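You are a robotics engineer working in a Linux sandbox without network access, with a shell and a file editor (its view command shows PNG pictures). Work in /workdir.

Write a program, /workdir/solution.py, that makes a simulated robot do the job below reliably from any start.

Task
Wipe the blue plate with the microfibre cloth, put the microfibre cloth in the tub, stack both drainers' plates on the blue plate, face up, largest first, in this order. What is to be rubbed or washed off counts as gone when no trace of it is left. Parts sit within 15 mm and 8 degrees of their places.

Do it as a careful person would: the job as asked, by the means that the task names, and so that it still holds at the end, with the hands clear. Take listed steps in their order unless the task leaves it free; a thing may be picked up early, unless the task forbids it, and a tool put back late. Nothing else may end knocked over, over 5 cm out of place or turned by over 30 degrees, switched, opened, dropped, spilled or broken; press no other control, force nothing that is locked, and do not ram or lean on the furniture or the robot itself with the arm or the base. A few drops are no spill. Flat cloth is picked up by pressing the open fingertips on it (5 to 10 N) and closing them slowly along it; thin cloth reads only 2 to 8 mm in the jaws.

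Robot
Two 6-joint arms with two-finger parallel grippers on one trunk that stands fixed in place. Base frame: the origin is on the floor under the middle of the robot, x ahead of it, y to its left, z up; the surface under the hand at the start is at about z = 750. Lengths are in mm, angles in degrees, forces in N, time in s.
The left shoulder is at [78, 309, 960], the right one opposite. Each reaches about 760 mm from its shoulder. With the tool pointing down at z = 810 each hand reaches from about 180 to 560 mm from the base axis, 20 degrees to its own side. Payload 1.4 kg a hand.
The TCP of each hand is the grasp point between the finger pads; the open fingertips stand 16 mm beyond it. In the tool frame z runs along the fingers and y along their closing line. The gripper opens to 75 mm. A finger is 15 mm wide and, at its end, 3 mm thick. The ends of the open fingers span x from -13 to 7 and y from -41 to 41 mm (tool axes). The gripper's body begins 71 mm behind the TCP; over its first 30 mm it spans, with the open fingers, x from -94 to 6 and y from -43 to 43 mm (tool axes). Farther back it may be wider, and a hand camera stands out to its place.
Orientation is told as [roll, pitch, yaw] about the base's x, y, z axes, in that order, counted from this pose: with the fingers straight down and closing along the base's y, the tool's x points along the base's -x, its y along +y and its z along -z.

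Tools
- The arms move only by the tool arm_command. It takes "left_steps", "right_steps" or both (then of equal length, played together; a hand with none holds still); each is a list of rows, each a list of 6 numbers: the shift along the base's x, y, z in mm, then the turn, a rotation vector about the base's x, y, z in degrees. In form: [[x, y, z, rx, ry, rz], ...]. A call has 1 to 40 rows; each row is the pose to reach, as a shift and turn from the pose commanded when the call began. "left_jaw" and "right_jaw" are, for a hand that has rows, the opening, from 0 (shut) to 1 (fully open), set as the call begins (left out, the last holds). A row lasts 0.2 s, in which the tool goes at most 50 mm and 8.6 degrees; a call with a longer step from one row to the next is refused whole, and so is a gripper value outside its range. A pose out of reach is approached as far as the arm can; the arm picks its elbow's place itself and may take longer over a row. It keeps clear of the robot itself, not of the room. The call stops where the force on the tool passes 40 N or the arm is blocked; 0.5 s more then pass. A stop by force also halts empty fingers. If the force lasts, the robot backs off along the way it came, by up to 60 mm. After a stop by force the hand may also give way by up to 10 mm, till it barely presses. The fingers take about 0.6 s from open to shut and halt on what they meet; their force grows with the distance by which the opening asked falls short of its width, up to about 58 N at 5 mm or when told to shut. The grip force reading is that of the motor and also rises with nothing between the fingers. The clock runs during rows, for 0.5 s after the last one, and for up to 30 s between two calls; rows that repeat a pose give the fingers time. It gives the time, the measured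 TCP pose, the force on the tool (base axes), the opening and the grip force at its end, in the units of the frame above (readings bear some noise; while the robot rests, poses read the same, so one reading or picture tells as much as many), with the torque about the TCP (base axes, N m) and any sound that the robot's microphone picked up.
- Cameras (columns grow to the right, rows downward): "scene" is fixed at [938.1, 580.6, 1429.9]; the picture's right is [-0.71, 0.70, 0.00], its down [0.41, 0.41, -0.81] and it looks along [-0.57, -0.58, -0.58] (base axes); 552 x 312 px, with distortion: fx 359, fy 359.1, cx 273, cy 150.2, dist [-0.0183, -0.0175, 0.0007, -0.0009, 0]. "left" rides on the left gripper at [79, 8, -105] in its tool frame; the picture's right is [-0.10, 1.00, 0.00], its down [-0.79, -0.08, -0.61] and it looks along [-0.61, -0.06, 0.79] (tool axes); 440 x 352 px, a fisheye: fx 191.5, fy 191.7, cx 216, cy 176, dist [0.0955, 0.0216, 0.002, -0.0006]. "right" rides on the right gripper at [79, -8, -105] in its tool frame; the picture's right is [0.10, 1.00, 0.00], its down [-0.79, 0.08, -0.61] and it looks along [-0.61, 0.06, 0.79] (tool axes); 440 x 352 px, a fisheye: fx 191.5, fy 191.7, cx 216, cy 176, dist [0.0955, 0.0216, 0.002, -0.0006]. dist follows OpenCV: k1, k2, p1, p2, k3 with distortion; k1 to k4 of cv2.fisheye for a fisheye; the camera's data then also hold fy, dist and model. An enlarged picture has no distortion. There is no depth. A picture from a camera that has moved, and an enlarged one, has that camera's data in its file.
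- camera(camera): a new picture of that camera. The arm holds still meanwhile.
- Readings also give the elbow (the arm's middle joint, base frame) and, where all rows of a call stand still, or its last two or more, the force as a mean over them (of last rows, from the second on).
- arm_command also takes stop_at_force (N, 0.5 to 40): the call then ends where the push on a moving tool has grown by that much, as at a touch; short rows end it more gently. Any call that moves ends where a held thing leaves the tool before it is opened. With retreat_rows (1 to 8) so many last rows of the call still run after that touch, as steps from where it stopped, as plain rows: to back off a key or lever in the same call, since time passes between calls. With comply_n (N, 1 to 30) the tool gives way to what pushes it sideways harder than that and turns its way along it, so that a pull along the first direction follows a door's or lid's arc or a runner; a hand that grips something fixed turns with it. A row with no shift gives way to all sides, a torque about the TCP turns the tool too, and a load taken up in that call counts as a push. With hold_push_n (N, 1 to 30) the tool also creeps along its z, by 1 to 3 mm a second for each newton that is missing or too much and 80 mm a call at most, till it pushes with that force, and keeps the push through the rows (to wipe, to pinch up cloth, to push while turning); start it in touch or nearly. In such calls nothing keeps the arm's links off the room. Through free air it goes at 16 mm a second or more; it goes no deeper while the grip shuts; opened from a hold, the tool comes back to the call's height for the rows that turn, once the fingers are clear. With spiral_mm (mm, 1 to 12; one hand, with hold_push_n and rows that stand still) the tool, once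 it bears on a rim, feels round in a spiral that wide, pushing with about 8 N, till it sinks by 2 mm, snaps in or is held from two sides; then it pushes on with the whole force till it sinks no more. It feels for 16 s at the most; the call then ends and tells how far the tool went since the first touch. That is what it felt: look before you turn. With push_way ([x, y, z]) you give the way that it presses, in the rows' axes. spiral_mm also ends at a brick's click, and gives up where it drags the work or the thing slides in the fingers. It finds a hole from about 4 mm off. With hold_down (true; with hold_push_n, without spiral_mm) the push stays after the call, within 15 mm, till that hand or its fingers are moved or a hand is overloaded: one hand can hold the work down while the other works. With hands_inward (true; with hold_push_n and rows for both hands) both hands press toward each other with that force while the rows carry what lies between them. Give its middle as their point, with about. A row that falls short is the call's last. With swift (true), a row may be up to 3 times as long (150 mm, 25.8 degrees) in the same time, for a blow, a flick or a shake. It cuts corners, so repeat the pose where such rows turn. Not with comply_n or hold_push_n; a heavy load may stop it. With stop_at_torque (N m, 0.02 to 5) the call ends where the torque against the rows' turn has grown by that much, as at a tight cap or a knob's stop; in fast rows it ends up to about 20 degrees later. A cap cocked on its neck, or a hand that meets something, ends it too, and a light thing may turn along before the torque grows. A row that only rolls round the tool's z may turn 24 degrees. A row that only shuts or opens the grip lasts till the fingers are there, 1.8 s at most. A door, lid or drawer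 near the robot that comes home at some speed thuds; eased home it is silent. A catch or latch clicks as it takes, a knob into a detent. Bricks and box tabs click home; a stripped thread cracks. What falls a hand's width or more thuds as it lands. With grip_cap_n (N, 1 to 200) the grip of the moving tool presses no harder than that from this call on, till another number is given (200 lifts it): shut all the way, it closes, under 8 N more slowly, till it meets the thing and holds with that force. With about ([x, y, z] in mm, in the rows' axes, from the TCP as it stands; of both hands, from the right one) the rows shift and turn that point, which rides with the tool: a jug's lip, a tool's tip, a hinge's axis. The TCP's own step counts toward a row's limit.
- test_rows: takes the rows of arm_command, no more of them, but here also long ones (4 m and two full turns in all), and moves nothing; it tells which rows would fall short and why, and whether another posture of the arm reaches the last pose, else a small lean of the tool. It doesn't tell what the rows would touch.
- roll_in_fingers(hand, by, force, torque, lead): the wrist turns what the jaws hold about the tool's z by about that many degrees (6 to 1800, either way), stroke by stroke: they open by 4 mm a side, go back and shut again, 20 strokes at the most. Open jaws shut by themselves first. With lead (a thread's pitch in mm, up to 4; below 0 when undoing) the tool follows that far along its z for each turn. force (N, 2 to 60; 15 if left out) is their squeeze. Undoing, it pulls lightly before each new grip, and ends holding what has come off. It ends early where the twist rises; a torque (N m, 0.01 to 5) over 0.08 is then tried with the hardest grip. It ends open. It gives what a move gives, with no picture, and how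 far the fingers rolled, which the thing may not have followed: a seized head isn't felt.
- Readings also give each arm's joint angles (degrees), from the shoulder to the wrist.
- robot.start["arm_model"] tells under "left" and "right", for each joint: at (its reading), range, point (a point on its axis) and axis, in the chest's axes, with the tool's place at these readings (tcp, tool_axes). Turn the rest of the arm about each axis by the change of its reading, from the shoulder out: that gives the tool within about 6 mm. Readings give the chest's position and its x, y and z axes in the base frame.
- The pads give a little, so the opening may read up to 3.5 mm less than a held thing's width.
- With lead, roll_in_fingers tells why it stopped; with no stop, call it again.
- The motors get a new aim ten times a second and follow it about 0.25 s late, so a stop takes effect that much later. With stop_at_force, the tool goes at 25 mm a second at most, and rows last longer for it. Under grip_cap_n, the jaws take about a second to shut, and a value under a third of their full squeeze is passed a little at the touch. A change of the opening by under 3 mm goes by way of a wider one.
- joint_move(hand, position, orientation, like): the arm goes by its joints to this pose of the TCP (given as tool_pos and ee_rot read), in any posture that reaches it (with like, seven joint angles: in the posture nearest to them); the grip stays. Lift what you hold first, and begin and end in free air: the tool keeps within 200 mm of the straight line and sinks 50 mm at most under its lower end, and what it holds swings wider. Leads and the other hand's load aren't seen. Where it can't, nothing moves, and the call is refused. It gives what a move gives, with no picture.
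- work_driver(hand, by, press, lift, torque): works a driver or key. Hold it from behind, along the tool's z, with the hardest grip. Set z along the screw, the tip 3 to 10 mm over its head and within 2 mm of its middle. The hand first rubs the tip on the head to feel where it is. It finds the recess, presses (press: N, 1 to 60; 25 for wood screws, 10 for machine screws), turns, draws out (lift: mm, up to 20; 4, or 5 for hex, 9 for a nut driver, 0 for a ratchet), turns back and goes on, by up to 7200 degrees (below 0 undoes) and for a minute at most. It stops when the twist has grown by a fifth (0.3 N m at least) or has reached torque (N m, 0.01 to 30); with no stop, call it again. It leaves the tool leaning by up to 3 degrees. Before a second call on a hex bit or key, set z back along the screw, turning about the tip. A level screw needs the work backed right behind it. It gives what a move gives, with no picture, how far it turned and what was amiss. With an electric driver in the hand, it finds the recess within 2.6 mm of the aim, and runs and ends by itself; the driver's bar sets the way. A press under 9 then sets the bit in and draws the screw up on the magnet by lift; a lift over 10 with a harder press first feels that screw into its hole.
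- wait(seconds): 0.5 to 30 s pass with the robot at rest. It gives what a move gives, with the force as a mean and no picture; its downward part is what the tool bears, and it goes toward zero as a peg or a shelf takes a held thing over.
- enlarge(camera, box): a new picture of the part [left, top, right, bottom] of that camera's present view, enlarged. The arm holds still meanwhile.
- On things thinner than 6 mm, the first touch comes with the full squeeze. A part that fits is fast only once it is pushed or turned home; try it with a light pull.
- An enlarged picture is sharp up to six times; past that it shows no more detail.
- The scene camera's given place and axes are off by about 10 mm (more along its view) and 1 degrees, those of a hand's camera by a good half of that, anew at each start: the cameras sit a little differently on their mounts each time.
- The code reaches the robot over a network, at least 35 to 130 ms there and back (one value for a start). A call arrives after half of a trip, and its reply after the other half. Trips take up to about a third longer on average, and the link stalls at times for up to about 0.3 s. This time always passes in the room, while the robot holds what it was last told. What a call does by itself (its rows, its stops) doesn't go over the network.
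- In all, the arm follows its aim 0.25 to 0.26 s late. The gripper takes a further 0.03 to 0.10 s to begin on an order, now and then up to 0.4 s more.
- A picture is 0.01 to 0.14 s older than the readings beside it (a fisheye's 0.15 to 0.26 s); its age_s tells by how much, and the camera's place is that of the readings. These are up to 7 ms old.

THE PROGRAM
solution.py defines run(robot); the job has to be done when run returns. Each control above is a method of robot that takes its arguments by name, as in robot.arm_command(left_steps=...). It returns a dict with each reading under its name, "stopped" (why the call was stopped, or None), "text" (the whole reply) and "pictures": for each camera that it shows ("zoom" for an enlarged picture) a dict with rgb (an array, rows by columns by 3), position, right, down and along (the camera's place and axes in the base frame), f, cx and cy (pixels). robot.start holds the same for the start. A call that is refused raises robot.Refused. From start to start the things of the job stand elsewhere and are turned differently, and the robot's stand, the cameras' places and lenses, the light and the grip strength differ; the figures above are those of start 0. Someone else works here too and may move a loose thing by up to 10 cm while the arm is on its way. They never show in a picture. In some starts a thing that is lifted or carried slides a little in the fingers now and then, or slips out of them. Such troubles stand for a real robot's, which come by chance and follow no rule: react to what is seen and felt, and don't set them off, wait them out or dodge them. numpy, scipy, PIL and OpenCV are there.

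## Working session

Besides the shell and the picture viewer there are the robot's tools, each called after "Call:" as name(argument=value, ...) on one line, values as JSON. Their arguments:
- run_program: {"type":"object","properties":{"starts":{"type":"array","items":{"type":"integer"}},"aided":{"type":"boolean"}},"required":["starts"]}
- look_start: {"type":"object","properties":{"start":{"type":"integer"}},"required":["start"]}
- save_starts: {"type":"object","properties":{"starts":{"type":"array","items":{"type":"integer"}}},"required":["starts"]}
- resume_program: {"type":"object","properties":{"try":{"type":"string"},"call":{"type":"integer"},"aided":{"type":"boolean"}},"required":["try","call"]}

Start 0 reads:
time: 0.0
left_tool_pos: [278.8, 440.3, 986.1]
left_ee_rot: [0.7, 0.0, 0.3]
left_contact_force: [-0.1, 0.4, -0.2]
left_torque: [0.0, -0.05, 0.03]
left_opening: 75.0
left_finger_force: 0.1
left_joint angles: [-27.8, 5.3, 0.0, 97.7, 76.7, 90.6, -27.5]
left_elbow: [99.0, 321.0, 1222.9]
right_tool_pos: [305.8, -138.8, 989.0]
right_ee_rot: [0.2, -0.9, 0.1]
right_contact_force: [0.9, -0.1, 0.0]
right_torque: [-0.02, -0.02, -0.02]
right_opening: 75.0
right_finger_force: 0.2
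right_joint angles: [29.2, 12.3, 0.0, 88.7, 78.1, 90.3, 29.1]
right_elbow: [126.1, -262.9, 1218.1]
chest position: [-0.1, 0.0, 959.9]
chest axes: [[1.0, -0.0002, 0.0], [0.0002, 1.0, 0.0], [0.0, 0.0, 1.0]]
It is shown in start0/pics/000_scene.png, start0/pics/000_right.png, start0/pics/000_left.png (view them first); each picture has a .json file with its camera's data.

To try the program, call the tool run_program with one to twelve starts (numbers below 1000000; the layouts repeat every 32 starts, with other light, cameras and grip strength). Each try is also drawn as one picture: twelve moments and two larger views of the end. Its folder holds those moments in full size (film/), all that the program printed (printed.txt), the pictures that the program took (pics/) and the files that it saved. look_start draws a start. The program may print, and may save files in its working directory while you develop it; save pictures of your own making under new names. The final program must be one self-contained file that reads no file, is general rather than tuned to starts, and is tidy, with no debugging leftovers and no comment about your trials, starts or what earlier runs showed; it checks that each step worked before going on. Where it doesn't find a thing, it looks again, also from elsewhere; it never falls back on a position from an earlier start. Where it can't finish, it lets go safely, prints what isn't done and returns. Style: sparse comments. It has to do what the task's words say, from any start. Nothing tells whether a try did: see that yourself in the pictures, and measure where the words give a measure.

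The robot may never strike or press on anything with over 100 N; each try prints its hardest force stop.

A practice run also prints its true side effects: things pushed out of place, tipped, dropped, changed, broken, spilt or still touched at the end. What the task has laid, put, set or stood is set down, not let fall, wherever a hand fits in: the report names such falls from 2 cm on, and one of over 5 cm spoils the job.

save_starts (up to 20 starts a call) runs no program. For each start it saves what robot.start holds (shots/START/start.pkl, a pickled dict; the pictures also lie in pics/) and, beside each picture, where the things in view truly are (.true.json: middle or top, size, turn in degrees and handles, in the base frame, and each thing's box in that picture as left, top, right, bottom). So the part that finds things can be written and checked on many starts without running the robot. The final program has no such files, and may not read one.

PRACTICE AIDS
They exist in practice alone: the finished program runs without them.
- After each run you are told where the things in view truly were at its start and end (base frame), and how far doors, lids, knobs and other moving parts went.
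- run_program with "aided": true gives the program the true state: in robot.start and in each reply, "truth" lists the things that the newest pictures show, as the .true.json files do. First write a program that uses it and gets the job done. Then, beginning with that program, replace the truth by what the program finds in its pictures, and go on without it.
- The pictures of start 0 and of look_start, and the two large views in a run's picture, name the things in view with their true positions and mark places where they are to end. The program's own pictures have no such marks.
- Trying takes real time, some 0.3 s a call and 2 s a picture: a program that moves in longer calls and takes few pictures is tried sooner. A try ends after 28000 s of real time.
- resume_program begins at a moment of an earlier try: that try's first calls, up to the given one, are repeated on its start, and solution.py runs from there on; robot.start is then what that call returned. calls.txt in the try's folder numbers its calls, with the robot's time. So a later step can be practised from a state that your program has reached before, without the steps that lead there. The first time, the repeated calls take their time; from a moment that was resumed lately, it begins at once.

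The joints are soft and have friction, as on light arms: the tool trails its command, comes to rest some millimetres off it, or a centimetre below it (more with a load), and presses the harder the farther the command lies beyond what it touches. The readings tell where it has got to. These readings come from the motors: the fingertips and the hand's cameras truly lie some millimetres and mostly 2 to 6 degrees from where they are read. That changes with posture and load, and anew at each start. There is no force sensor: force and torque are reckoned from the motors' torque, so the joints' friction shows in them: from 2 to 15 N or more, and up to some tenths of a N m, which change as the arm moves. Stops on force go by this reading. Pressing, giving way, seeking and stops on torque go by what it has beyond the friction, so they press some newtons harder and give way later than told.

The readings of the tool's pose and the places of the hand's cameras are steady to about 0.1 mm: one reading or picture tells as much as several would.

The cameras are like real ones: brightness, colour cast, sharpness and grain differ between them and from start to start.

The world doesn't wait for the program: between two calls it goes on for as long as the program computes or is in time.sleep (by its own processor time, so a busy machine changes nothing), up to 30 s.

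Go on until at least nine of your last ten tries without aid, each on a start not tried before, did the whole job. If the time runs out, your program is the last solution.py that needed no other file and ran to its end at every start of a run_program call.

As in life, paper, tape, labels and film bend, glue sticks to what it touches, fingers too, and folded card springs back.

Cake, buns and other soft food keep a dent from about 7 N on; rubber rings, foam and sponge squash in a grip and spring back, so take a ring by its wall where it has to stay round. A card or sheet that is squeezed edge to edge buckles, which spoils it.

```bash
cd /workdir; ls -laR . | head -50; cat start0/pics/*.json; nproc; free -g; python3 -c "import cv2, numpy, scipy; print(cv2.__version__, numpy.__version__, scipy.__version__)"; python3 --version
```

```text
.:
total 16
drwxr-xr-x  4 agent agent 4096 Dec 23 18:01 .
drwxr-xr-x 22 root  root  4096 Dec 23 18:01 ..
drwxr-xr-x  2 agent agent 4096 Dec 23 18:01 pics
drwxr-xr-x  3 agent agent 4096 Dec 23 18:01 start0

./pics:
total 8
drwxr-xr-x 2 agent agent 4096 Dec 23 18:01 .
drwxr-xr-x 4 agent agent 4096 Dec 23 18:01 ..

./start0:
total 12
drwxr-xr-x 3 agent agent 4096 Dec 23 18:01 .
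drwxr-xr-x 4 agent agent 4096 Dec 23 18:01 ..
drwxr-xr-x 2 agent agent 4096 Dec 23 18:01 pics

./start0/pics:
total 716
drwxr-xr-x 2 agent agent   4096 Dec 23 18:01 .
drwxr-xr-x 3 agent agent   4096 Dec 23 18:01 ..
-rw-r--r-- 1 agent agent    271 Jan  1  1970 000_left.json
-rw-r--r-- 1 agent agent 224007 Jan  1  1970 000_left.png
-rw-r--r-- 1 agent agent    269 Jan  1  1970 000_right.json
-rw-r--r-- 1 agent agent 214480 Jan  1  1970 000_right.png
-rw-r--r-- 1 agent agent    273 Jan  1  1970 000_scene.json
-rw-r--r-- 1 agent agent 266629 Jan  1  1970 000_scene.png
{"position": [198.0, 445.8, 1091.1], "right": [0.0919, 0.9957, 0.0123], "down": [0.7871, -0.0802, 0.6117], "along": [0.6101, -0.0466, -0.791], "f": 191.5, "cx": 216.0, "cy": 176.0, "fy": 191.7, "dist": [0.0955, 0.0216, 0.002, -0.0006], "model": "fisheye", "age_s": 0.189}{"position": [224.8, -147.0, 1092.4], "right": [-0.0999, 0.995, 0.001], "down": [0.777, 0.0775, 0.6247], "along": [0.6215, 0.0633, -0.7809], "f": 191.5, "cx": 216.0, "cy": 176.0, "fy": 191.7, "dist": [0.0955, 0.0216, 0.002, -0.0006], "model": "fisheye", "age_s": 0.163}{"position": [938.1, 580.6, 1429.9], "right": [-0.71, 0.7042, 0.0], "down": [0.4112, 0.4145, -0.8118], "along": [-0.5717, -0.5764, -0.5839], "f": 359.0, "cx": 273.0, "cy": 150.2, "fy": 359.1, "dist": [-0.0183, -0.0175, 0.0007, -0.0009, 0], "model": "radial", "age_s": 0.09}2
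               total        used        free      shared  buff/cache   available
Mem:               3           0           3           0           0           3
Swap:              0           0           0
4.12.0 2.3.5 1.16.1
Python 3.13.15
```

View /workdir/start0/pics/000_scene.png

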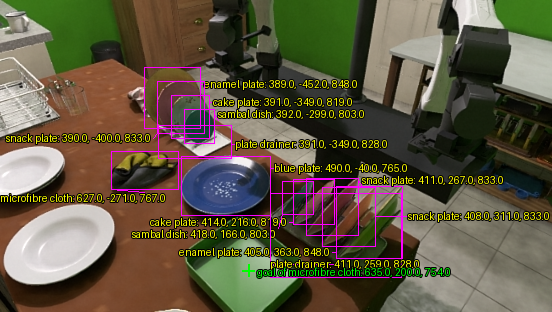

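View /workdir/start0/pics/000_right.png

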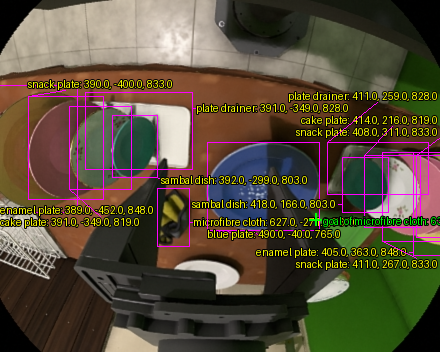

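View /workdir/start0/pics/000_left.png

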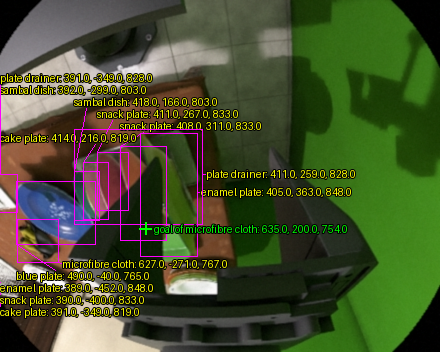

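Call:
save_starts(starts=[0,1,2,3,4,5,6,7,8,9,10,11,12,13,14,15,16,17,18,19])

```text
shots/0: start.pkl, pics/000_scene.true.json, pics/000_right.true.json, pics/000_left.true.json
start 1: the simulator could not run this start; take another
shots/2: start.pkl, pics/000_scene.true.json, pics/000_right.true.json, pics/000_left.true.json
shots/3: start.pkl, pics/000_scene.true.json, pics/000_right.true.json, pics/000_left.true.json
shots/4: start.pkl, pics/000_scene.true.json, pics/000_right.true.json, pics/000_left.true.json
shots/5: start.pkl, pics/000_scene.true.json, pics/000_right.true.json, pics/000_left.true.json
shots/6: start.pkl, pics/000_scene.true.json, pics/000_right.true.json, pics/000_left.true.json
shots/7: start.pkl, pics/000_scene.true.json, pics/000_right.true.json, pics/000_left.true.json
shots/8: start.pkl, pics/000_scene.true.json, pics/000_right.true.json, pics/000_left.true.json
shots/9: start.pkl, pics/000_scene.true.json, pics/000_right.true.json, pics/000_left.true.json
shots/10: start.pkl, pics/000_scene.true.json, pics/000_right.true.json, pics/000_left.true.json
shots/11: start.pkl, pics/000_scene.true.json, pics/000_right.true.json, pics/000_left.true.json
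shots/12: start.pkl, pics/000_scene.true.json, pics/000_right.true.json, pics/000_left.true.json
shots/13: start.pkl, pics/000_scene.true.json, pics/000_right.true.json, pics/000_left.true.json
shots/14: start.pkl, pics/000_scene.true.json, pics/000_right.true.json, pics/000_left.true.json
shots/15: start.pkl, pics/000_scene.true.json, pics/000_right.true.json, pics/000_left.true.json
shots/16: start.pkl, pics/000_scene.true.json, pics/000_right.true.json, pics/000_left.true.json
shots/17: start.pkl, pics/000_scene.true.json, pics/000_right.true.json, pics/000_left.true.json
shots/18: start.pkl, pics/000_scene.true.json, pics/000_right.true.json, pics/000_left.true.json
shots/19: start.pkl, pics/000_scene.true.json, pics/000_right.true.json, pics/000_left.true.json
```

Call:
look_start(start=1)

```text
start 1: the simulator could not run this start; take another
```

```bash
cd /workdir; ls -R shots/0; cat shots/0/pics/000_scene.true.json; python3 -c "
import pickle
d=pickle.load(open('shots/0/start.pkl','rb'))
for k,v in d.items():
    if k=='pictures':
        for c,p in v.items(): print(c,{a:(b if a!='rgb' else b.shape) for a,b in p.items()})
    else: print(k,':',v)
"
```

```text
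shots/0:
pics
start.pkl

shots/0/pics:
000_left.json
000_left.png
000_left.true.json
000_right.json
000_right.png
000_right.true.json
000_scene.json
000_scene.png
000_scene.true.json
{"time_s": 0.0, "things": [{"name": "microfibre cloth", "centre": [627.0, -271.0, 767.0], "corners": [[712.0, -263.0, 758.0], [552.0, -211.0, 768.0], [518.0, -238.0, 756.0], [627.0, -339.0, 775.0]], "top_z": 800.0, "own_corners": [[518.0, -238.0, 756.0], [626.0, -274.0, 753.0], [676.0, -313.0, 753.0], [629.0, -275.0, 791.0]], "lies_open": 0.31, "box": [111, 151, 178, 189]}, {"name": "blue plate", "centre": [490.0, -40.0, 765.0], "size": [246.0, 246.0, 30.0], "yaw": -90.0, "tilt": 0, "foot_top_z": [750.0, 780.0], "box": [181, 156, 270, 215]}, {"name": "cloth tub", "top": [635.0, 200.0, 754.0], "size": [214.0, 174.0], "yaw": -90.0}, {"name": "enamel plate", "centre": [405.0, 363.0, 848.0], "size": [211.0, 211.0, 28.0], "yaw": -61.0, "tilt": 70, "foot_top_z": [730.0, 967.0], "box": [336, 186, 402, 258]}, {"name": "enamel plate", "centre": [389.0, -452.0, 848.0], "size": [211.0, 211.0, 28.0], "yaw": 114.0, "tilt": 70, "foot_top_z": [730.0, 967.0], "box": [144, 67, 200, 128]}, {"name": "snack plate", "centre": [408.0, 311.0, 833.0], "size": [177.0, 177.0, 24.0], "yaw": -61.0, "tilt": 70, "foot_top_z": [734.0, 932.0], "box": [322, 187, 375, 246]}, {"name": "snack plate", "centre": [411.0, 267.0, 833.0], "size": [177.0, 177.0, 24.0], "yaw": -61.0, "tilt": 70, "foot_top_z": [734.0, 932.0], "box": [306, 178, 358, 235]}, {"name": "snack plate", "centre": [390.0, -400.0, 833.0], "size": [177.0, 177.0, 24.0], "yaw": 114.0, "tilt": 70, "foot_top_z": [734.0, 932.0], "box": [157, 81, 204, 133]}, {"name": "cake plate", "centre": [414.0, 216.0, 819.0], "size": [145.0, 145.0, 20.0], "yaw": -61.0, "tilt": 70,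 "foot_top_z": [738.0, 900.0], "box": [293, 179, 334, 224]}, {"name": "cake plate", "centre": [391.0, -349.0, 819.0], "size": [145.0, 145.0, 20.0], "yaw": 114.0, "tilt": 70, "foot_top_z": [738.0, 900.0], "box": [171, 95, 209, 138]}, {"name": "sambal dish", "centre": [418.0, 166.0, 803.0], "size": [111.0, 111.0, 19.0], "yaw": -61.0, "tilt": 70, "foot_top_z": [740.0, 866.0], "box": [282, 181, 313, 214]}, {"name": "sambal dish", "centre": [392.0, -299.0, 803.0], "size": [111.0, 111.0, 19.0], "yaw": 114.0, "tilt": 70, "foot_top_z": [740.0, 866.0], "box": [184, 109, 214, 143]}, {"name": "plate drainer", "centre": [391.0, -349.0, 828.0], "size": [287.0, 130.0, 156.0], "yaw": 89.0, "tilt": 0, "foot_top_z": [750.0, 906.0], "box": [158, 125, 231, 158]}, {"name": "plate drainer", "centre": [411.0, 259.0, 828.0], "size": [287.0, 130.0, 156.0], "yaw": -86.0, "tilt": 0, "foot_top_z": [750.0, 906.0], "box": [270, 193, 401, 277]}]}stopped : None
text : time: 0.0
left_tool_pos: [278.8, 440.3, 986.1]
left_ee_rot: [0.7, 0.0, 0.3]
left_contact_force: [-0.1, 0.4, -0.2]
left_torque: [0.0, -0.05, 0.03]
left_opening: 75.0
left_finger_force: 0.1
left_joint angles: [-27.8, 5.3, 0.0, 97.7, 76.7, 90.6, -27.5]
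left_elbow: [99.0, 321.0, 1222.9]
right_tool_pos: [305.8, -138.8, 989.0]
right_ee_rot: [0.2, -0.9, 0.1]
right_contact_force: [0.9, -0.1, 0.0]
right_torque: [-0.02, -0.02, -0.02]
right_opening: 75.0
right_finger_force: 0.2
right_joint angles: [29.2, 12.3, 0.0, 88.7, 78.1, 90.3, 29.1]
right_elbow: [126.1, -262.9, 1218.1]
chest position: [-0.1, 0.0, 959.9]
chest axes: [[1.0, -0.0002, 0.0], [0.0002, 1.0, 0.0], [0.0, 0.0, 1.0]]
time : 0.0
left_tool_pos : [278.8, 440.3, 986.1]
left_ee_rot : [0.7, 0.0, 0.3]
left_contact_force : [-0.1, 0.4, -0.2]
left_torque : [0.0, -0.05, 0.03]
left_opening : 75.0
left_finger_force : 0.1
left_joint angles : [-27.8, 5.3, 0.0, 97.7, 76.7, 90.6, -27.5]
left_elbow : [99.0, 321.0, 1222.9]
right_tool_pos : [305.8, -138.8, 989.0]
right_ee_rot : [0.2, -0.9, 0.1]
right_contact_force : [0.9, -0.1, 0.0]
right_torque : [-0.02, -0.02, -0.02]
right_opening : 75.0
right_finger_force : 0.2
right_joint angles : [29.2, 12.3, 0.0, 88.7, 78.1, 90.3, 29.1]
right_elbow : [126.1, -262.9, 1218.1]
chest position : [-0.1, 0.0, 959.9]
chest axes : [[1.0, -0.0002, 0.0], [0.0002, 1.0, 0.0], [0.0, 0.0, 1.0]]
scene {'position': array([ 938.1,  580.6, 1429.9]), 'right': array([-0.71  ,  0.7042,  0.    ]), 'down': array([ 0.4112,  0.4145, -0.8118]), 'along': array([-0.5717, -0.5764, -0.5839]), 'f': 359.0, 'cx': 273.0, 'cy': 150.2, 'fy': 359.1, 'dist': array([-0.0183, -0.0175,  0.0007, -0.0009,  0.    ]), 'model': 'radial', 'age_s': 0.09, 'rgb': (312, 552, 3)}
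right {'position': array([ 224.8, -147. , 1092.4]), 'right': array([-0.0999,  0.995 ,  0.001 ]), 'down': array([0.777 , 0.0775, 0.6247]), 'along': array([ 0.6215,  0.0633, -0.7809]), 'f': 191.5, 'cx': 216.0, 'cy': 176.0, 'fy': 191.7, 'dist': array([ 0.0955,  0.0216,  0.002 , -0.0006]), 'model': 'fisheye', 'age_s': 0.163, 'rgb': (352, 440, 3)}
left {'position': array([ 198. ,  445.8, 1091.1]), 'right': array([0.0919, 0.9957, 0.0123]), 'down': array([ 0.7871, -0.0802,  0.6117]), 'along': array([ 0.6101, -0.0466, -0.791 ]), 'f': 191.5, 'cx': 216.0, 'cy': 176.0, 'fy': 191.7, 'dist': array([ 0.0955,  0.0216,  0.002 , -0.0006]), 'model': 'fisheye', 'age_s': 0.189, 'rgb': (352, 440, 3)}
arm_model : {'left': {'at': [-27.78, 5.26, 0.0, 97.66, 76.72, 90.64, -27.46], 'range': [[-148.0, 173.0], [-88.0, 118.0], [0.0, 0.0], [2.0, 175.0], [-88.0, 88.0], [2.0, 178.0], [-118.0, 118.0]], 'point': [[60.0, 300.0, -40.9], [77.7, 309.3, 0.0], [77.7, 309.3, 0.0], [99.1, 320.6, 262.9], [322.3, 438.2, 266.6], [357.6, 456.8, 192.8], [322.7, 438.8, 157.3]], 'axis': [[0.0, 0.0, -1.0], [-0.4662, 0.8847, 0.0], [0.0, 0.0, 0.0], [-0.4662, 0.8847, 0.0], [-0.4662, 0.8847, 0.0], [0.8847, 0.4661, 0.0064], [-0.0004, -0.0128, 0.9999]], 'slides': [False, False, False, False, False, False, False], 'tcp': [278.7, 440.3, 26.3], 'tool_axes': [[-1.0, -0.0058, -0.0005], [-0.0058, 0.9999, 0.0128], [0.0004, 0.0128, -0.9999]]}, 'right': {'at': [29.24, 12.28, 0.0, 88.74, 78.12, 90.28, 29.1], 'range': [[-148.0, 173.0], [-88.0, 118.0], [0.0, 0.0], [2.0, 175.0], [-88.0, 88.0], [2.0, 178.0], [-118.0, 118.0]], 'point': [[60.0, -300.0, -40.9], [77.4, -290.2, 0.0], [77.4, -290.2, 0.0], [126.4, -262.8, 258.0], [346.3, -139.7, 270.0], [381.7, -119.9, 196.6], [347.8, -139.1, 160.8]], 'axis': [[0.0, 0.0, 1.0], [-0.4885, 0.8726, 0.0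], [0.0, 0.0, 0.0], [-0.4885, 0.8726, 0.0], [-0.4885, 0.8726, 0.0], [-0.8725, -0.4885, -0.0151], [0.0155, 0.0031, -0.9999]], 'slides': [False, False, False, False, False, False, False], 'tcp': [305.8, -138.8, 29.1], 'tool_axes': [[-0.9999, -0.0024, -0.0155], [-0.0025, 1.0, 0.003], [0.0155, 0.0031, -0.9999]]}}
```

Call:
save_starts(starts=[20,21,22,23,24,25,26,27,28,29,30,31,33,65])

```text
shots/20: start.pkl, pics/000_scene.true.json, pics/000_right.true.json, pics/000_left.true.json
shots/21: start.pkl, pics/000_scene.true.json, pics/000_right.true.json, pics/000_left.true.json
shots/22: start.pkl, pics/000_scene.true.json, pics/000_right.true.json, pics/000_left.true.json
shots/23: start.pkl, pics/000_scene.true.json, pics/000_right.true.json, pics/000_left.true.json
shots/24: start.pkl, pics/000_scene.true.json, pics/000_right.true.json, pics/000_left.true.json
shots/25: start.pkl, pics/000_scene.true.json, pics/000_right.true.json, pics/000_left.true.json
shots/26: start.pkl, pics/000_scene.true.json, pics/000_right.true.json, pics/000_left.true.json
shots/27: start.pkl, pics/000_scene.true.json, pics/000_right.true.json, pics/000_left.true.json
shots/28: start.pkl, pics/000_scene.true.json, pics/000_right.true.json, pics/000_left.true.json
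shots/29: start.pkl, pics/000_scene.true.json, pics/000_right.true.json, pics/000_left.true.json
shots/30: start.pkl, pics/000_scene.true.json, pics/000_right.true.json, pics/000_left.true.json
shots/31: start.pkl, pics/000_scene.true.json, pics/000_right.true.json, pics/000_left.true.json
shots/33: start.pkl, pics/000_scene.true.json, pics/000_right.true.json, pics/000_left.true.json
shots/65: start.pkl, pics/000_scene.true.json, pics/000_right.true.json, pics/000_left.true.json
```

```bash
cd /workdir; cat > show_truth.py <<'E'
import json,glob,sys,pickle
for s in sorted(int(p.split('/')[1]) for p in glob.glob('shots/*')):
    T={}
    for c in ('scene','left','right'):
        for t in json.load(open(f'shots/{s}/pics/000_{c}.true.json'))['things']:
            T[(t['name'],tuple(t.get('centre',t.get('top'))))]=t
    d=pickle.load(open(f'shots/{s}/start.pkl','rb'))
    print('==',s,d['left_tool_pos'],d['right_tool_pos'],d['pictures']['scene']['position'], d['chest position'])
    for k,t in sorted(T.items(),key=lambda kv:kv[0][1][1]):
        print('   ',t['name'],k[1],t.get('size'),t.get('yaw'),t.get('tilt'),t.get('top_z',''),t.get('lies_open',''))
E
python3 show_truth.py | head -220
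```

```text
== 0 [278.8, 440.3, 986.1] [305.8, -138.8, 989.0] [ 938.1  580.6 1429.9] [-0.1, 0.0, 959.9]
    enamel plate (389.0, -452.0, 848.0) [211.0, 211.0, 28.0] 114.0 70  
    snack plate (390.0, -400.0, 833.0) [177.0, 177.0, 24.0] 114.0 70  
    cake plate (391.0, -349.0, 819.0) [145.0, 145.0, 20.0] 114.0 70  
    plate drainer (391.0, -349.0, 828.0) [287.0, 130.0, 156.0] 89.0 0  
    sambal dish (392.0, -299.0, 803.0) [111.0, 111.0, 19.0] 114.0 70  
    microfibre cloth (627.0, -271.0, 767.0) None None None 800.0 0.31
    blue plate (490.0, -40.0, 765.0) [246.0, 246.0, 30.0] -90.0 0  
    sambal dish (418.0, 166.0, 803.0) [111.0, 111.0, 19.0] -61.0 70  
    cloth tub (635.0, 200.0, 754.0) [214.0, 174.0] -90.0 None  
    cake plate (414.0, 216.0, 819.0) [145.0, 145.0, 20.0] -61.0 70  
    plate drainer (411.0, 259.0, 828.0) [287.0, 130.0, 156.0] -86.0 0  
    snack plate (411.0, 267.0, 833.0) [177.0, 177.0, 24.0] -61.0 70  
    snack plate (408.0, 311.0, 833.0) [177.0, 177.0, 24.0] -61.0 70  
    enamel plate (405.0, 363.0, 848.0) [211.0, 211.0, 28.0] -61.0 70  
== 2 [263.3, 462.8, 987.7] [246.2, -116.2, 1032.9] [ 927.9  705.7 1841.1] [-0.0, 0.1, 960.2]
    enamel plate (325.0, -402.0, 848.0) [211.0, 211.0, 28.0] 112.0 70  
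    snack plate (330.0, -350.0, 833.0) [177.0, 177.0, 24.0] 115.0 70  
    cake plate (331.0, -299.0, 819.0) [145.0, 145.0, 20.0] 112.0 70  
    plate drainer (331.0, -299.0, 828.0) [287.0, 130.0, 156.0] 87.0 0  
    sambal dish (334.0, -249.0, 803.0) [111.0, 111.0, 19.0] 111.0 70  
    microfibre cloth (577.0, -221.0, 767.0) None None None 800.0 0.31
    blue plate (440.0, 10.0, 765.0) [246.0, 246.0, 30.0] -90.0 0  
    sambal dish (375.0, 215.0, 803.0) [111.0, 111.0, 19.0] -67.0 70  
    cloth tub (585.0, 250.0, 754.0) [214.0, 174.0] -90.0 None  
    tub (585.0, 250.0, 772.0) [220.0, 180.0, 45.0] -90.0 0  
    cake plate (376.0, 265.0, 819.0) [145.0, 145.0, 20.0] -67.0 70  
    plate drainer (377.0, 308.0, 828.0) [287.0, 130.0, 156.0] -92.0 0  
    snack plate (378.0, 316.0, 833.0) [177.0, 177.0, 24.0] -67.0 70  
    snack plate (379.0, 360.0, 833.0) [177.0, 177.0, 24.0] -67.0 70  
    enamel plate (380.0, 412.0, 848.0) [211.0, 211.0, 28.0] -67.0 70  
== 3 [277.4, 441.6, 987.1] [247.1, -487.0, 987.4] [ 502.3  597.1 1633.8] [-0.0, 0.1, 960.1]
    checked towel (394.0, -648.0, 777.0) None None None 822.0 0.17
    enamel plate (410.0, -445.0, 848.0) [211.0, 211.0, 28.0] 103.0 70  
    snack plate (421.0, -394.0, 833.0) [177.0, 177.0, 24.0] 103.0 70  
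    cake plate (432.0, -344.0, 819.0) [145.0, 145.0, 20.0] 103.0 70  
    plate drainer (432.0, -343.0, 828.0) [287.0, 130.0, 156.0] 78.0 0  
    sambal dish (442.0, -295.0, 803.0) [111.0, 111.0, 19.0] 103.0 70  
    microfibre cloth (627.0, -271.0, 768.0) None None None 800.0 0.31
    blue plate (490.0, -40.0, 765.0) [246.0, 246.0, 30.0] -90.0 0  
    sambal dish (419.0, 172.0, 803.0) [111.0, 111.0, 19.0] -65.0 70  
    cloth tub (635.0, 200.0, 754.0) [214.0, 174.0] -90.0 None  
    cake plate (419.0, 222.0, 819.0) [145.0, 145.0, 20.0] -65.0 70  
    plate drainer (419.0, 266.0, 828.0) [287.0, 130.0, 156.0] -90.0 0  
    snack plate (419.0, 274.0, 833.0) [177.0, 177.0, 24.0] -65.0 70  
    snack plate (419.0, 318.0, 833.0) [177.0, 177.0, 24.0] -65.0 70  
    enamel plate (418.0, 370.0, 848.0) [211.0, 211.0, 28.0] -65.0 70  
== 4 [275.7, 438.4, 986.4] [244.9, -483.7, 986.7] [ 826.1  520.8 1574.2] [-0.1, -0.1, 960.0]
    checked towel (394.0, -648.0, 777.0) None None None 822.0 0.17
    enamel plate (413.0, -459.0, 848.0) [211.0, 211.0, 28.0] 112.0 70  
    snack plate (416.0, -407.0, 833.0) [177.0, 177.0, 24.0] 112.0 70  
    cake plate (419.0, -356.0, 819.0) [145.0, 145.0, 20.0] 112.0 70  
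    plate drainer (419.0, -355.0, 828.0) [287.0, 130.0, 156.0] 87.0 0  
    sambal dish (421.0, -306.0, 803.0) [111.0, 111.0, 19.0] 112.0 70  
    microfibre cloth (627.0, -271.0, 767.0) None None None 800.0 0.31
    blue plate (490.0, -40.0, 765.0) [246.0, 246.0, 30.0] -90.0 0  
    sambal dish (419.0, 170.0, 803.0) [111.0, 111.0, 19.0] -63.0 70  
    cloth tub (635.0, 200.0, 754.0) [214.0, 174.0] -90.0 None  
    cake plate (417.0, 220.0, 819.0) [145.0, 145.0, 20.0] -63.0 70  
    plate drainer (416.0, 264.0, 828.0) [287.0, 130.0, 156.0] -88.0 0  
    snack plate (415.0, 271.0, 833.0) [177.0, 177.0, 24.0] -63.0 70  
    snack plate (414.0, 315.0, 833.0) [177.0, 177.0, 24.0] -63.0 70  
    enamel plate (412.0, 367.0, 848.0) [211.0, 211.0, 28.0] -63.0 70  
== 5 [276.9, 442.1, 985.3] [297.2, -153.7, 1026.7] [ 807.2  537.8 1587.1] [0.0, 0.1, 959.9]
    enamel plate (400.0, -441.0, 848.0) [211.0, 211.0, 28.0] 105.0 70  
    snack plate (409.0, -390.0, 833.0) [177.0, 177.0, 24.0] 105.0 70  
    cake plate (418.0, -339.0, 819.0) [145.0, 145.0, 20.0] 105.0 70  
    plate drainer (418.0, -339.0, 828.0) [287.0, 130.0, 156.0] 80.0 0  
    sambal dish (426.0, -290.0, 803.0) [111.0, 111.0, 19.0] 105.0 70  
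    microfibre cloth (627.0, -271.0, 767.0) None None None 800.0 0.31
    blue plate (490.0, -40.0, 765.0) [246.0, 246.0, 30.0] -90.0 0  
    sambal dish (442.0, 167.0, 803.0) [111.0, 111.0, 19.0] -67.0 70  
    cloth tub (635.0, 200.0, 754.0) [214.0, 174.0] -90.0 None  
    cake plate (443.0, 217.0, 819.0) [145.0, 145.0, 20.0] -66.0 70  
    plate drainer (444.0, 261.0, 828.0) [287.0, 130.0, 156.0] -91.0 0  
    snack plate (444.0, 268.0, 833.0) [177.0, 177.0, 24.0] -66.0 70  
    snack plate (445.0, 312.0, 833.0) [177.0, 177.0, 24.0] -66.0 70  
    enamel plate (446.0, 364.0, 848.0) [211.0, 211.0, 28.0] -66.0 70  
== 6 [276.4, 442.0, 987.1] [248.0, -481.4, 1017.2] [ 822.4  516.2 1623.2] [0.1, 0.1, 960.0]
    checked towel (394.0, -648.0, 777.0) None None None 822.0 0.17
    enamel plate (444.0, -441.0, 848.0) [211.0, 211.0, 28.0] 106.0 70  
    snack plate (452.0, -390.0, 833.0) [177.0, 177.0, 24.0] 106.0 70  
    cake plate (460.0, -339.0, 819.0) [145.0, 145.0, 20.0] 106.0 70  
    plate drainer (460.0, -339.0, 828.0) [287.0, 130.0, 156.0] 82.0 0  
    sambal dish (467.0, -290.0, 803.0) [111.0, 111.0, 19.0] 106.0 70  
    microfibre cloth (627.0, -271.0, 768.0) None None None 801.0 0.31
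    blue plate (490.0, -40.0, 765.0) [246.0, 246.0, 30.0] -90.0 0  
    sambal dish (419.0, 172.0, 803.0) [111.0, 111.0, 19.0] -67.0 70  
    cloth tub (635.0, 200.0, 754.0) [214.0, 174.0] -90.0 None  
    cake plate (421.0, 222.0, 819.0) [145.0, 145.0, 20.0] -67.0 70  
    plate drainer (422.0, 266.0, 828.0) [287.0, 130.0, 156.0] -92.0 0  
    snack plate (422.0, 273.0, 833.0) [177.0, 177.0, 24.0] -67.0 70  
    snack plate (424.0, 317.0, 833.0) [177.0, 177.0, 24.0] -67.0 70  
    enamel plate (425.0, 369.0, 848.0) [211.0, 211.0, 28.0] -67.0 70  
== 7 [278.3, 443.3, 988.4] [247.1, -482.7, 987.7] [ 696.7  505.6 1653.7] [-0.0, -0.0, 960.2]
    checked towel (394.0, -648.0, 777.0) None None None 822.0 0.17
    enamel plate (405.0, -444.0, 848.0) [211.0, 211.0, 28.0] 117.0 70  
    snack plate (402.0, -392.0, 833.0) [177.0, 177.0, 24.0] 117.0 70  
    cake plate (400.0, -341.0, 819.0) [145.0, 145.0, 20.0] 117.0 70  
    plate drainer (400.0, -340.0, 828.0) [287.0, 130.0, 156.0] 93.0 0  
    sambal dish (398.0, -291.0, 803.0) [111.0, 111.0, 19.0] 117.0 70  
    microfibre cloth (627.0, -271.0, 767.0) None None None 800.0 0.31
    blue plate (490.0, -40.0, 765.0) [246.0, 246.0, 30.0] -90.0 0  
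    sambal dish (422.0, 171.0, 803.0) [111.0, 111.0, 19.0] -67.0 70  
    cloth tub (635.0, 200.0, 754.0) [214.0, 174.0] -90.0 None  
    cake plate (424.0, 221.0, 819.0) [145.0, 145.0, 20.0] -67.0 70  
    plate drainer (426.0, 265.0, 828.0) [287.0, 130.0, 156.0] -92.0 0  
    snack plate (426.0, 273.0, 833.0) [177.0, 177.0, 24.0] -67.0 70  
    snack plate (428.0, 317.0, 833.0) [177.0, 177.0, 24.0] -67.0 70  
    enamel plate (429.0, 368.0, 848.0) [211.0, 211.0, 28.0] -67.0 70  
== 8 [280.5, 443.0, 986.7] [302.9, -143.3, 1019.1] [ 874.8  549.7 1516.1] [-0.0, 0.1, 960.1]
    enamel plate (384.0, -459.0, 848.0) [211.0, 211.0, 28.0] 109.0 70  
    snack plate (389.0, -407.0, 833.0) [177.0, 177.0, 24.0] 109.0 70  
    cake plate (395.0, -356.0, 819.0) [145.0, 145.0, 20.0] 109.0 70  
    plate drainer (395.0, -356.0, 828.0) [287.0, 130.0, 156.0] 84.0 0  
    sambal dish (400.0, -306.0, 803.0) [111.0, 111.0, 19.0] 109.0 70  
    microfibre cloth (627.0, -271.0, 767.0) None None None 800.0 0.31
    blue plate (490.0, -40.0, 765.0) [246.0, 246.0, 30.0] -90.0 0  
    sambal dish (440.0, 166.0, 803.0) [111.0, 111.0, 19.0] -65.0 70  
    cloth tub (635.0, 200.0, 754.0) [214.0, 174.0] -90.0 None  
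    cake plate (440.0, 216.0, 819.0) [145.0, 145.0, 20.0] -65.0 70  
    plate drainer (440.0, 259.0, 828.0) [287.0, 130.0, 156.0] -90.0 0  
    snack plate (440.0, 267.0, 833.0) [177.0, 177.0, 24.0] -65.0 70  
    snack plate (440.0, 311.0, 833.0) [177.0, 177.0, 24.0] -65.0 70  
    enamel plate (440.0, 363.0, 848.0) [211.0, 211.0, 28.0] -65.0 70  
== 9 [247.3, 482.0, 987.1] [278.6, -441.3, 986.5] [ 828.8  550.9 1643.6] [0.1, -0.1, 959.9]
    checked towel (394.0, -548.0, 777.0) None None None 822.0 0.17
    enamel plate (427.0, -346.0, 848.0) [211.0, 211.0, 28.0] 109.0 70  
    snack plate (433.0, -295.0, 833.0) [177.0, 177.0, 24.0] 109.0 70  
    cake plate (438.0, -244.0, 819.0) [145.0, 145.0, 20.0] 109.0 70  
    plate drainer (438.0, -243.0, 828.0) [287.0, 130.0, 156.0] 84.0 0  
    sambal dish (443.0, -194.0, 803.0) [111.0, 111.0, 19.0] 109.0 70  
    microfibre cloth (627.0, -171.0, 767.0) None None None 800.0 0.31
    blue plate (490.0, 60.0, 765.0) [246.0, 246.0, 30.0] -90.0 0  
    sambal dish (398.0, 268.0, 803.0) [111.0, 111.0, 19.0] -65.0 70  
    cloth tub (635.0, 300.0, 754.0) [214.0, 174.0] -90.0 None  
    cake plate (398.0, 318.0, 819.0) [145.0, 145.0, 20.0] -64.0 70  
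    plate drainer (397.0, 362.0, 828.0) [287.0, 130.0, 156.0] -89.0 0  
    snack plate (397.0, 370.0, 833.0) [177.0, 177.0, 24.0] -64.0 70  
    snack plate (397.0, 414.0, 833.0) [177.0, 177.0, 24.0] -64.0 70  
    enamel plate (396.0, 466.0, 848.0) [211.0, 211.0, 28.0] -64.0 70  
== 10 [277.6, 442.5, 1010.8] [245.8, -482.4, 986.6] [ 811.8  682.5 1454. ] [-0.1, -0.0, 959.8]
    checked towel (394.0, -648.0, 777.0) None None None 822.0 0.17
    enamel plate (449.0, -444.0, 848.0) [211.0, 211.0, 28.0] 115.0 70  
    snack plate (449.0, -392.0, 833.0) [177.0, 177.0, 24.0] 115.0 70  
    cake plate (449.0, -341.0, 819.0) [145.0, 145.0, 20.0] 115.0 70  
    plate drainer (449.0, -340.0, 828.0) [287.0, 130.0, 156.0] 90.0 0  
    sambal dish (449.0, -291.0, 803.0) [111.0, 111.0, 19.0] 115.0 70  
    microfibre cloth (627.0, -271.0, 767.0) None None None 800.0 0.31
    blue plate (490.0, -40.0, 765.0) [246.0, 246.0, 30.0] -90.0 0  
    sambal dish (385.0, 167.0, 803.0) [111.0, 111.0, 19.0] -76.0 70  
    cloth tub (635.0, 200.0, 754.0) [214.0, 174.0] -90.0 None  
    cake plate (394.0, 216.0, 819.0) [145.0, 145.0, 20.0] -76.0 70  
    plate drainer (402.0, 259.0, 828.0) [287.0, 130.0, 156.0] -101.0 0  
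    snack plate (403.0, 267.0, 833.0) [177.0, 177.0, 24.0] -76.0 70  
    snack plate (411.0, 310.0, 833.0) [177.0, 177.0, 24.0] -76.0 70  
    enamel plate (421.0, 361.0, 848.0) [211.0, 211.0, 28.0] -76.0 70  
== 11 [331.5, 535.5, 877.4] [396.5, -302.7, 884.7] [-230.9  587.3 1375.6] [0.0, -0.0, 960.0]
    checked towel (344.0, -598.0, 777.0) None None None 822.0 0.17
    enamel plate (360.0, -397.0, 848.0) [211.0, 211.0, 28.0] 114.0 70  
    snack plate (361.0, -346.0, 833.0) [177.0, 177.0, 24.0] 114.0 70  
    cake plate (359.0, -294.0, 819.0) [145.0, 145.0, 20.0] 109.0 70  
    plate drainer (361.0, -294.0, 828.0) [287.0, 130.0, 156.0] 89.0 0  
    hanging loop (617.0, -289.0, 753.0) None None None 756.0 
    sambal dish (362.0, -244.0, 803.0) [111.0, 111.0, 19.0] 114.0 70  
    microfibre cloth (577.0, -221.0, 767.0) None None None 800.0 0.31
    blue plate (440.0, 10.0, 765.0) [246.0, 246.0, 30.0] -90.0 0  
    sambal dish (354.0, 217.0, 803.0) [111.0, 111.0, 19.0] -68.0 70  
    cloth tub (585.0, 250.0, 754.0) [214.0, 174.0] -90.0 None  
    cake plate (357.0, 267.0, 819.0) [145.0, 145.0, 20.0] -68.0 70  
    plate drainer (359.0, 311.0, 828.0) [287.0, 130.0, 156.0] -93.0 0  
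    snack plate (360.0, 319.0, 833.0) [177.0, 177.0, 24.0] -68.0 70  
    snack plate (362.0, 363.0, 833.0) [177.0, 177.0, 24.0] -69.0 70  
    enamel plate (358.0, 415.0, 849.0) [211.0, 211.0, 28.0] -60.0 70  
== 12 [261.8, 461.8, 987.5] [258.9, -83.0, 989.1] [ 848.9  513.7 1555.5] [-0.0, -0.1, 960.1]
    enamel plate (358.0, -397.0, 848.0) [211.0, 211.0, 28.0] 108.0 70  
    snack plate (364.0, -346.0, 833.0) [177.0, 177.0, 24.0] 108.0 70  
    cake plate (370.0, -295.0, 819.0) [145.0, 145.0, 20.0] 108.0 70  
    plate drainer (370.0, -294.0, 828.0) [287.0, 130.0, 156.0] 83.0 0  
    sambal dish (376.0, -245.0, 803.0) [111.0, 111.0, 19.0] 108.0 70  
    microfibre cloth (577.0, -221.0, 767.0) None None None 800.0 0.31
    blue plate (440.0, 10.0, 765.0) [246.0, 246.0, 30.0] -90.0 0  
    sambal dish (397.0, 222.0, 803.0) [111.0, 111.0, 19.0] -63.0 70  
    cloth tub (585.0, 250.0, 754.0) [214.0, 174.0] -90.0 None  
    tub (585.0, 250.0, 772.0) [220.0, 180.0, 45.0] -90.0 0  
    cake plate (394.0, 272.0, 819.0) [145.0, 145.0, 20.0] -63.0 70  
    plate drainer (392.0, 316.0, 828.0) [287.0, 130.0, 156.0] -88.0 0  
    snack plate (392.0, 324.0, 833.0) [177.0, 177.0, 24.0] -63.0 70  
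    snack plate (390.0, 368.0, 833.0) [177.0, 177.0, 24.0] -63.0 70  
    enamel plate (388.0, 419.0, 848.0) [211.0, 211.0, 28.0] -63.0 70  
== 13 [265.5, 464.4, 987.0] [310.5, -126.5, 989.4] [ 619.7  599.6 1602.4] [0.1, -0.1, 960.1]
    enamel plate (388.0, -397.0, 848.0) [211.0, 211.0, 28.0] 118.0 70  
    snack plate (384.0, -346.0, 833.0) [177.0, 177.0, 24.0] 118.0 70  
    cake plate (381.0, -294.0, 819.0) [145.0, 145.0, 20.0] 118.0 70  
    plate drainer (381.0, -294.0, 828.0) [287.0, 130.0, 156.0] 94.0 0  
    sambal dish (378.0, -245.0, 803.0) [111.0, 111.0, 19.0] 118.0 70  
    microfibre cloth (577.0, -221.0, 767.0) None None None 800.0 0.31
    blue plate (440.0, 10.0, 765.0) [246.0, 246.0, 30.0] -90.0 0  
    sambal dish (390.0, 216.0, 803.0) [111.0, 111.0, 19.0] -65.0 70  
    cloth tub (585.0, 250.0, 754.0) [214.0, 174.0] -90.0 None  
    tub (585.0, 250.0, 772.0) [220.0, 180.0, 45.0] -90.0 0  
    cake plate (390.0, 266.0, 819.0) [145.0, 145.0, 20.0] -65.0 70  
    plate drainer (390.0, 309.0, 828.0) [287.0, 130.0, 156.0] -90.0 0  
    snack plate (390.0, 317.0, 833.0) [177.0, 177.0, 24.0] -65.0 70  
    snack plate (390.0, 361.0, 833.0) [177.0, 177.0, 24.0] -65.0 70  
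    enamel plate (390.0, 413.0, 848.0) [211.0, 211.0, 28.0] -65.0 70  
== 14 [328.8, 218.7, 989.1] [276.7, -440.2, 1015.0] [ 803.2  646.1 1563.3] [0.0, -0.1, 960.1]
    checked towel (394.0, -548.0, 777.0) None None None 822.0 0.17
    enamel plate (400.0, -342.0, 848.0) [211.0, 211.0, 28.0] 108.0 70  
    snack plate (406.0, -291.0, 833.0) [177.0, 177.0, 24.0] 108.0 70  
    cake plate (412.0, -240.0, 819.0) [145.0, 145.0, 20.0] 108.0 70  
    plate drainer (412.0, -240.0, 828.0) [287.0, 130.0, 156.0] 83.0 0  
    sambal dish (418.0, -190.0, 803.0) [111.0, 111.0, 19.0] 108.0 70  
    microfibre cloth (627.0, -171.0, 767.0) None None None 800.0 0.31
    blue plate (490.0, 60.0, 765.0) [246.0, 246.0, 30.0] -90.0 0  
    sambal dish (440.0, 266.0, 803.0) [111.0, 111.0, 19.0] -65.0 70  
    cloth tub (635.0, 300.0, 754.0) [214.0, 174.0] -90.0 None  
    tub (635.0, 300.0, 772.0) [220.0, 180.0, 45.0] -90.0 0  
    cake plate (440.0, 316.0, 819.0) [145.0, 145.0, 20.0] -65.0 70  
    plate drainer (440.0, 359.0, 828.0) [287.0, 130.0, 156.0] -90.0 0  Traceback (most recent call last):
  File "/workdir/show_truth.py", line 10, in <module>
    print('   ',t['name'],k[1],t.get('size'),t.get('yaw'),t.get('tilt'),t.get('top_z',''),t.get('lies_open',''))
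    ~~~~~^^^^^^^^^^^^^^^^^^^^^^^^^^^^^^^^^^^^^^^^^^^^^^^^^^^^^^^^^^^^^^^^^^^^^^^^^^^^^^^^^^^^^^^^^^^^^^^^^^^^^^^
BrokenPipeError: [Errno 32] Broken pipe
```

```bash
cd /workdir; cat > show_truth2.py <<'E'
import json,glob,sys,pickle
for s in sorted(int(p.split('/')[1]) for p in glob.glob('shots/*')):
    T={}
    for c in ('scene','left','right'):
        for t in json.load(open(f'shots/{s}/pics/000_{c}.true.json'))['things']:
            T[(t['name'],tuple(t.get('centre',t.get('top'))))]=t
    d=pickle.load(open(f'shots/{s}/start.pkl','rb'))
    L=sorted(T.items(),key=lambda kv:kv[0][1][1])
    f=lambda n:[(tuple(int(x) for x in k[1][:2]),t.get('yaw')) for k,t in L if t['name']==n]
    print(s,'L',[int(x) for x in d['left_tool_pos']],'R',[int(x) for x in d['right_tool_pos']],'cam',d['pictures']['scene']['position'].astype(int), int(d['pictures']['scene']['f']),'blue',f('blue plate')[0][0],'dr',f('plate drainer'),'cl',f('microfibre cloth')[0][0] if f('microfibre cloth') else None,''.join(t['name'][:2]+' ' for k,t in L if t.get('tilt',0) and t['tilt']>40), set(t['name'] for k,t in L)-{'enamel plate','snack plate','cake plate','sambal dish','plate drainer','blue plate','microfibre cloth','cloth tub','tub'})
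E
python3 show_truth2.py
python3 - <<'E'
import pickle,glob,numpy as np
from PIL import Image, ImageDraw
ss=sorted(int(p.split('/')[1]) for p in glob.glob('/workdir/shots/*'))
for k in range(0,len(ss),12):
    im=Image.new('RGB',(552*3,312*4))
    for i,s in enumerate(ss[k:k+12]):
        d=pickle.load(open(f'/workdir/shots/{s}/start.pkl','rb'))
        p=Image.fromarray(d['pictures']['scene']['rgb']); ImageDraw.Draw(p).text((2,2),str(s),fill='yellow')
        im.paste(p,((i%3)*552,(i//3)*312))
    im.save(f'/workdir/pics/m{k//12}.png')
E
```

```text
0 L [278, 440, 986] R [305, -138, 989] cam [ 938  580 1429] 359 blue (490, -40) dr [((391, -349), 89.0), ((411, 259), -86.0)] cl (627, -271) en sn ca sa sa ca sn sn en  set()
2 L [263, 462, 987] R [246, -116, 1032] cam [ 927  705 1841] 425 blue (440, 10) dr [((331, -299), 87.0), ((377, 308), -92.0)] cl (577, -221) en sn ca sa sa ca sn sn en  set()
3 L [277, 441, 987] R [247, -487, 987] cam [ 502  597 1633] 312 blue (490, -40) dr [((432, -343), 78.0), ((419, 266), -90.0)] cl (627, -271) en sn ca sa sa ca sn sn en  {'checked towel'}
4 L [275, 438, 986] R [244, -483, 986] cam [ 826  520 1574] 326 blue (490, -40) dr [((419, -355), 87.0), ((416, 264), -88.0)] cl (627, -271) en sn ca sa sa ca sn sn en  {'checked towel'}
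5 L [276, 442, 985] R [297, -153, 1026] cam [ 807  537 1587] 331 blue (490, -40) dr [((418, -339), 80.0), ((444, 261), -91.0)] cl (627, -271) en sn ca sa sa ca sn sn en  set()
6 L [276, 442, 987] R [248, -481, 1017] cam [ 822  516 1623] 336 blue (490, -40) dr [((460, -339), 82.0), ((422, 266), -92.0)] cl (627, -271) en sn ca sa sa ca sn sn en  {'checked towel'}
7 L [278, 443, 988] R [247, -482, 987] cam [ 696  505 1653] 312 blue (490, -40) dr [((400, -340), 93.0), ((426, 265), -92.0)] cl (627, -271) en sn ca sa sa ca sn sn en  {'checked towel'}
8 L [280, 443, 986] R [302, -143, 1019] cam [ 874  549 1516] 338 blue (490, -40) dr [((395, -356), 84.0), ((440, 259), -90.0)] cl (627, -271) en sn ca sa sa ca sn sn en  set()
9 L [247, 482, 987] R [278, -441, 986] cam [ 828  550 1643] 325 blue (490, 60) dr [((438, -243), 84.0), ((397, 362), -89.0)] cl (627, -171) en sn ca sa sa ca sn sn en  {'checked towel'}
10 L [277, 442, 1010] R [245, -482, 986] cam [ 811  682 1454] 352 blue (490, -40) dr [((449, -340), 90.0), ((402, 259), -101.0)] cl (627, -271) en sn ca sa sa ca sn sn en  {'checked towel'}
11 L [331, 535, 877] R [396, -302, 884] cam [-230  587 1375] 398 blue (440, 10) dr [((361, -294), 89.0), ((359, 311), -93.0)] cl (577, -221) en sn ca sa sa ca sn sn en  {'hanging loop', 'checked towel'}
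12 L [261, 461, 987] R [258, -83, 989] cam [ 848  513 1555] 347 blue (440, 10) dr [((370, -294), 83.0), ((392, 316), -88.0)] cl (577, -221) en sn ca sa sa ca sn sn en  set()
13 L [265, 464, 987] R [310, -126, 989] cam [ 619  599 1602] 307 blue (440, 10) dr [((381, -294), 94.0), ((390, 309), -90.0)] cl (577, -221) en sn ca sa sa ca sn sn en  set()
14 L [328, 218, 989] R [276, -440, 1015] cam [ 803  646 1563] 321 blue (490, 60) dr [((412, -240), 83.0), ((440, 359), -90.0)] cl (627, -171) en sn ca sa sa ca sn sn en  {'checked towel'}
15 L [335, 209, 989] R [311, -117, 988] cam [ 921  635 1470] 349 blue (490, 60) dr [((392, -244), 95.0), ((409, 358), -94.0)] cl (627, -171) en sn ca sa sa ca sn sn en  set()
16 L [289, 418, 985] R [334, -208, 989] cam [ 962  403 1582] 374 blue (490, -90) dr [((419, -398), 95.0), ((440, 209), -90.0)] cl (627, -321) en sn ca sa sa ca sn sn en  {'hanging loop'}
17 L [263, 463, 985] R [261, -461, 985] cam [ 819  432 1668] 339 blue (440, 10) dr [((411, -295), 90.0), ((388, 309), -80.0)] cl (577, -221) en sn ca sa sa ca sn sn en  {'checked towel'}
18 L [264, 462, 987] R [263, -463, 986] cam [ 957  278 1687] 338 blue (490, 10) dr [((433, -301), 82.0), ((402, 315), -85.0)] cl (627, -221) en sn ca sa sa ca sn sn en  {'checked towel'}
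19 L [243, 481, 1017] R [279, -443, 987] cam [ 955  799 1898] 425 blue (490, 60) dr [((461, -243), 90.0), ((392, 358), -82.0)] cl (627, -171) en sn ca sa sa ca sn sn en  {'checked towel'}
20 L [260, 463, 987] R [304, -132, 1025] cam [ 822  367 1658] 353 blue (440, 10) dr [((376, -292), 79.0), ((390, 309), -90.0)] cl (577, -221) en sn ca sa sa ca sn sn en  {'hanging loop'}
21 L [245, 484, 986] R [279, -441, 1007] cam [ 954  591 1995] 409 blue (490, 60) dr [((395, -240), 89.0), ((410, 359), -80.0)] cl (627, -171) en sn ca sa sa ca sn sn en  {'checked towel'}
22 L [246, 484, 987] R [278, -441, 985] cam [ 853  760 1424] 355 blue (490, 60) dr [((449, -239), 98.0), ((440, 364), -91.0)] cl (627, -171) en sn ca sa sa ca sn sn en  {'checked towel'}
23 L [279, 440, 1016] R [287, -172, 988] cam [ 817  541 1522] 335 blue (440, -40) dr [((354, -340), 89.0), ((390, 260), -90.0)] cl (577, -271) en sn ca sa sa ca sn sn en  set()
24 L [330, 217, 989] R [279, -439, 987] cam [ 763  606 1601] 323 blue (440, 60) dr [((391, -244), 88.0), ((373, 362), -88.0)] cl (577, -171) en sn ca sa sa ca sn sn en  {'checked towel'}
25 L [281, 438, 1018] R [294, -162, 988] cam [ 880  465 1526] 343 blue (440, -40) dr [((346, -351), 88.0), ((370, 259), -90.0)] cl (577, -271) en sn ca sa sa ca sn sn en  set()
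26 L [246, 483, 986] R [277, -442, 986] cam [ 848  599 1603] 329 blue (490, 60) dr [((454, -250), 82.0), ((419, 361), -86.0)] cl (627, -171) en sn ca sa sa ca sn sn en  {'checked towel'}
27 L [288, 418, 987] R [227, -499, 986] cam [ 362  518 1679] 316 blue (490, -90) dr [((437, -396), 94.0), ((440, 209), -90.0)] cl (627, -321) en sn ca sa sa ca sn sn en  {'checked towel'}
28 L [277, 442, 987] R [246, -482, 987] cam [ 636  572 1648] 322 blue (490, -40) dr [((464, -339), 101.0), ((427, 260), -87.0)] cl (627, -271) en sn ca sa sa ca sn sn en  {'checked towel'}
29 L [277, 440, 987] R [245, -485, 987] cam [ 774  430 1675] 312 blue (490, -40) dr [((397, -349), 82.0), ((402, 261), -97.0)] cl (627, -271) en sn ca sa sa ca sn sn en  {'checked towel'}
30 L [292, 414, 987] R [331, -212, 988] cam [ 889  503 1985] 425 blue (440, -90) dr [((404, -402), 87.0), ((390, 209), -90.0)] cl (577, -321) en sn ca sa sa ca sn sn en  set()
31 L [313, 111, 989] R [261, -460, 987] cam [ 925  573 1458] 362 blue (440, 10) dr [((394, -289), 95.0), ((375, 313), -90.0)] cl (577, -221) en sn ca sa sa ca sn sn en  {'checked towel'}
33 L [277, 436, 986] R [306, -297, 986] cam [ 912  627 1890] 416 blue (440, -40) dr [((356, -352), 83.0), ((372, 265), -84.0)] cl (577, -271) en sn ca sa sa ca sn sn en  {'checked towel'}
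65 L [280, 438, 1012] R [306, -300, 1013] cam [ 860  523 1500] 339 blue (440, -40) dr [((356, -352), 83.0), ((372, 265), -84.0)] cl (577, -271) en sn ca sa sa ca sn sn en  {'checked towel'}Traceback (most recent call last):
  File "<stdin>", line 3, in <module>
  File "<stdin>", line 3, in <genexpr>
ValueError: invalid literal for int() with base 10: 'workdir'
```

View /workdir/pics/m0.png

```text
The path /workdir/pics/m0.png does not exist. Please provide a valid path.
```

```bash
cd /workdir; python3 - <<'E'
import pickle,glob,numpy as np
from PIL import Image, ImageDraw
ss=sorted(int(p.split('/')[1]) for p in glob.glob('shots/*'))
for k in range(0,len(ss),12):
    im=Image.new('RGB',(552*3,312*4))
    for i,s in enumerate(ss[k:k+12]):
        d=pickle.load(open(f'/workdir/shots/{s}/start.pkl','rb'))
        p=Image.fromarray(d['pictures']['scene']['rgb']); ImageDraw.Draw(p).text((2,2),str(s),fill='yellow')
        im.paste(p,((i%3)*552,(i//3)*312))
    im.save(f'/workdir/pics/m{k//12}.png')
E
```

```text
(no output)
```

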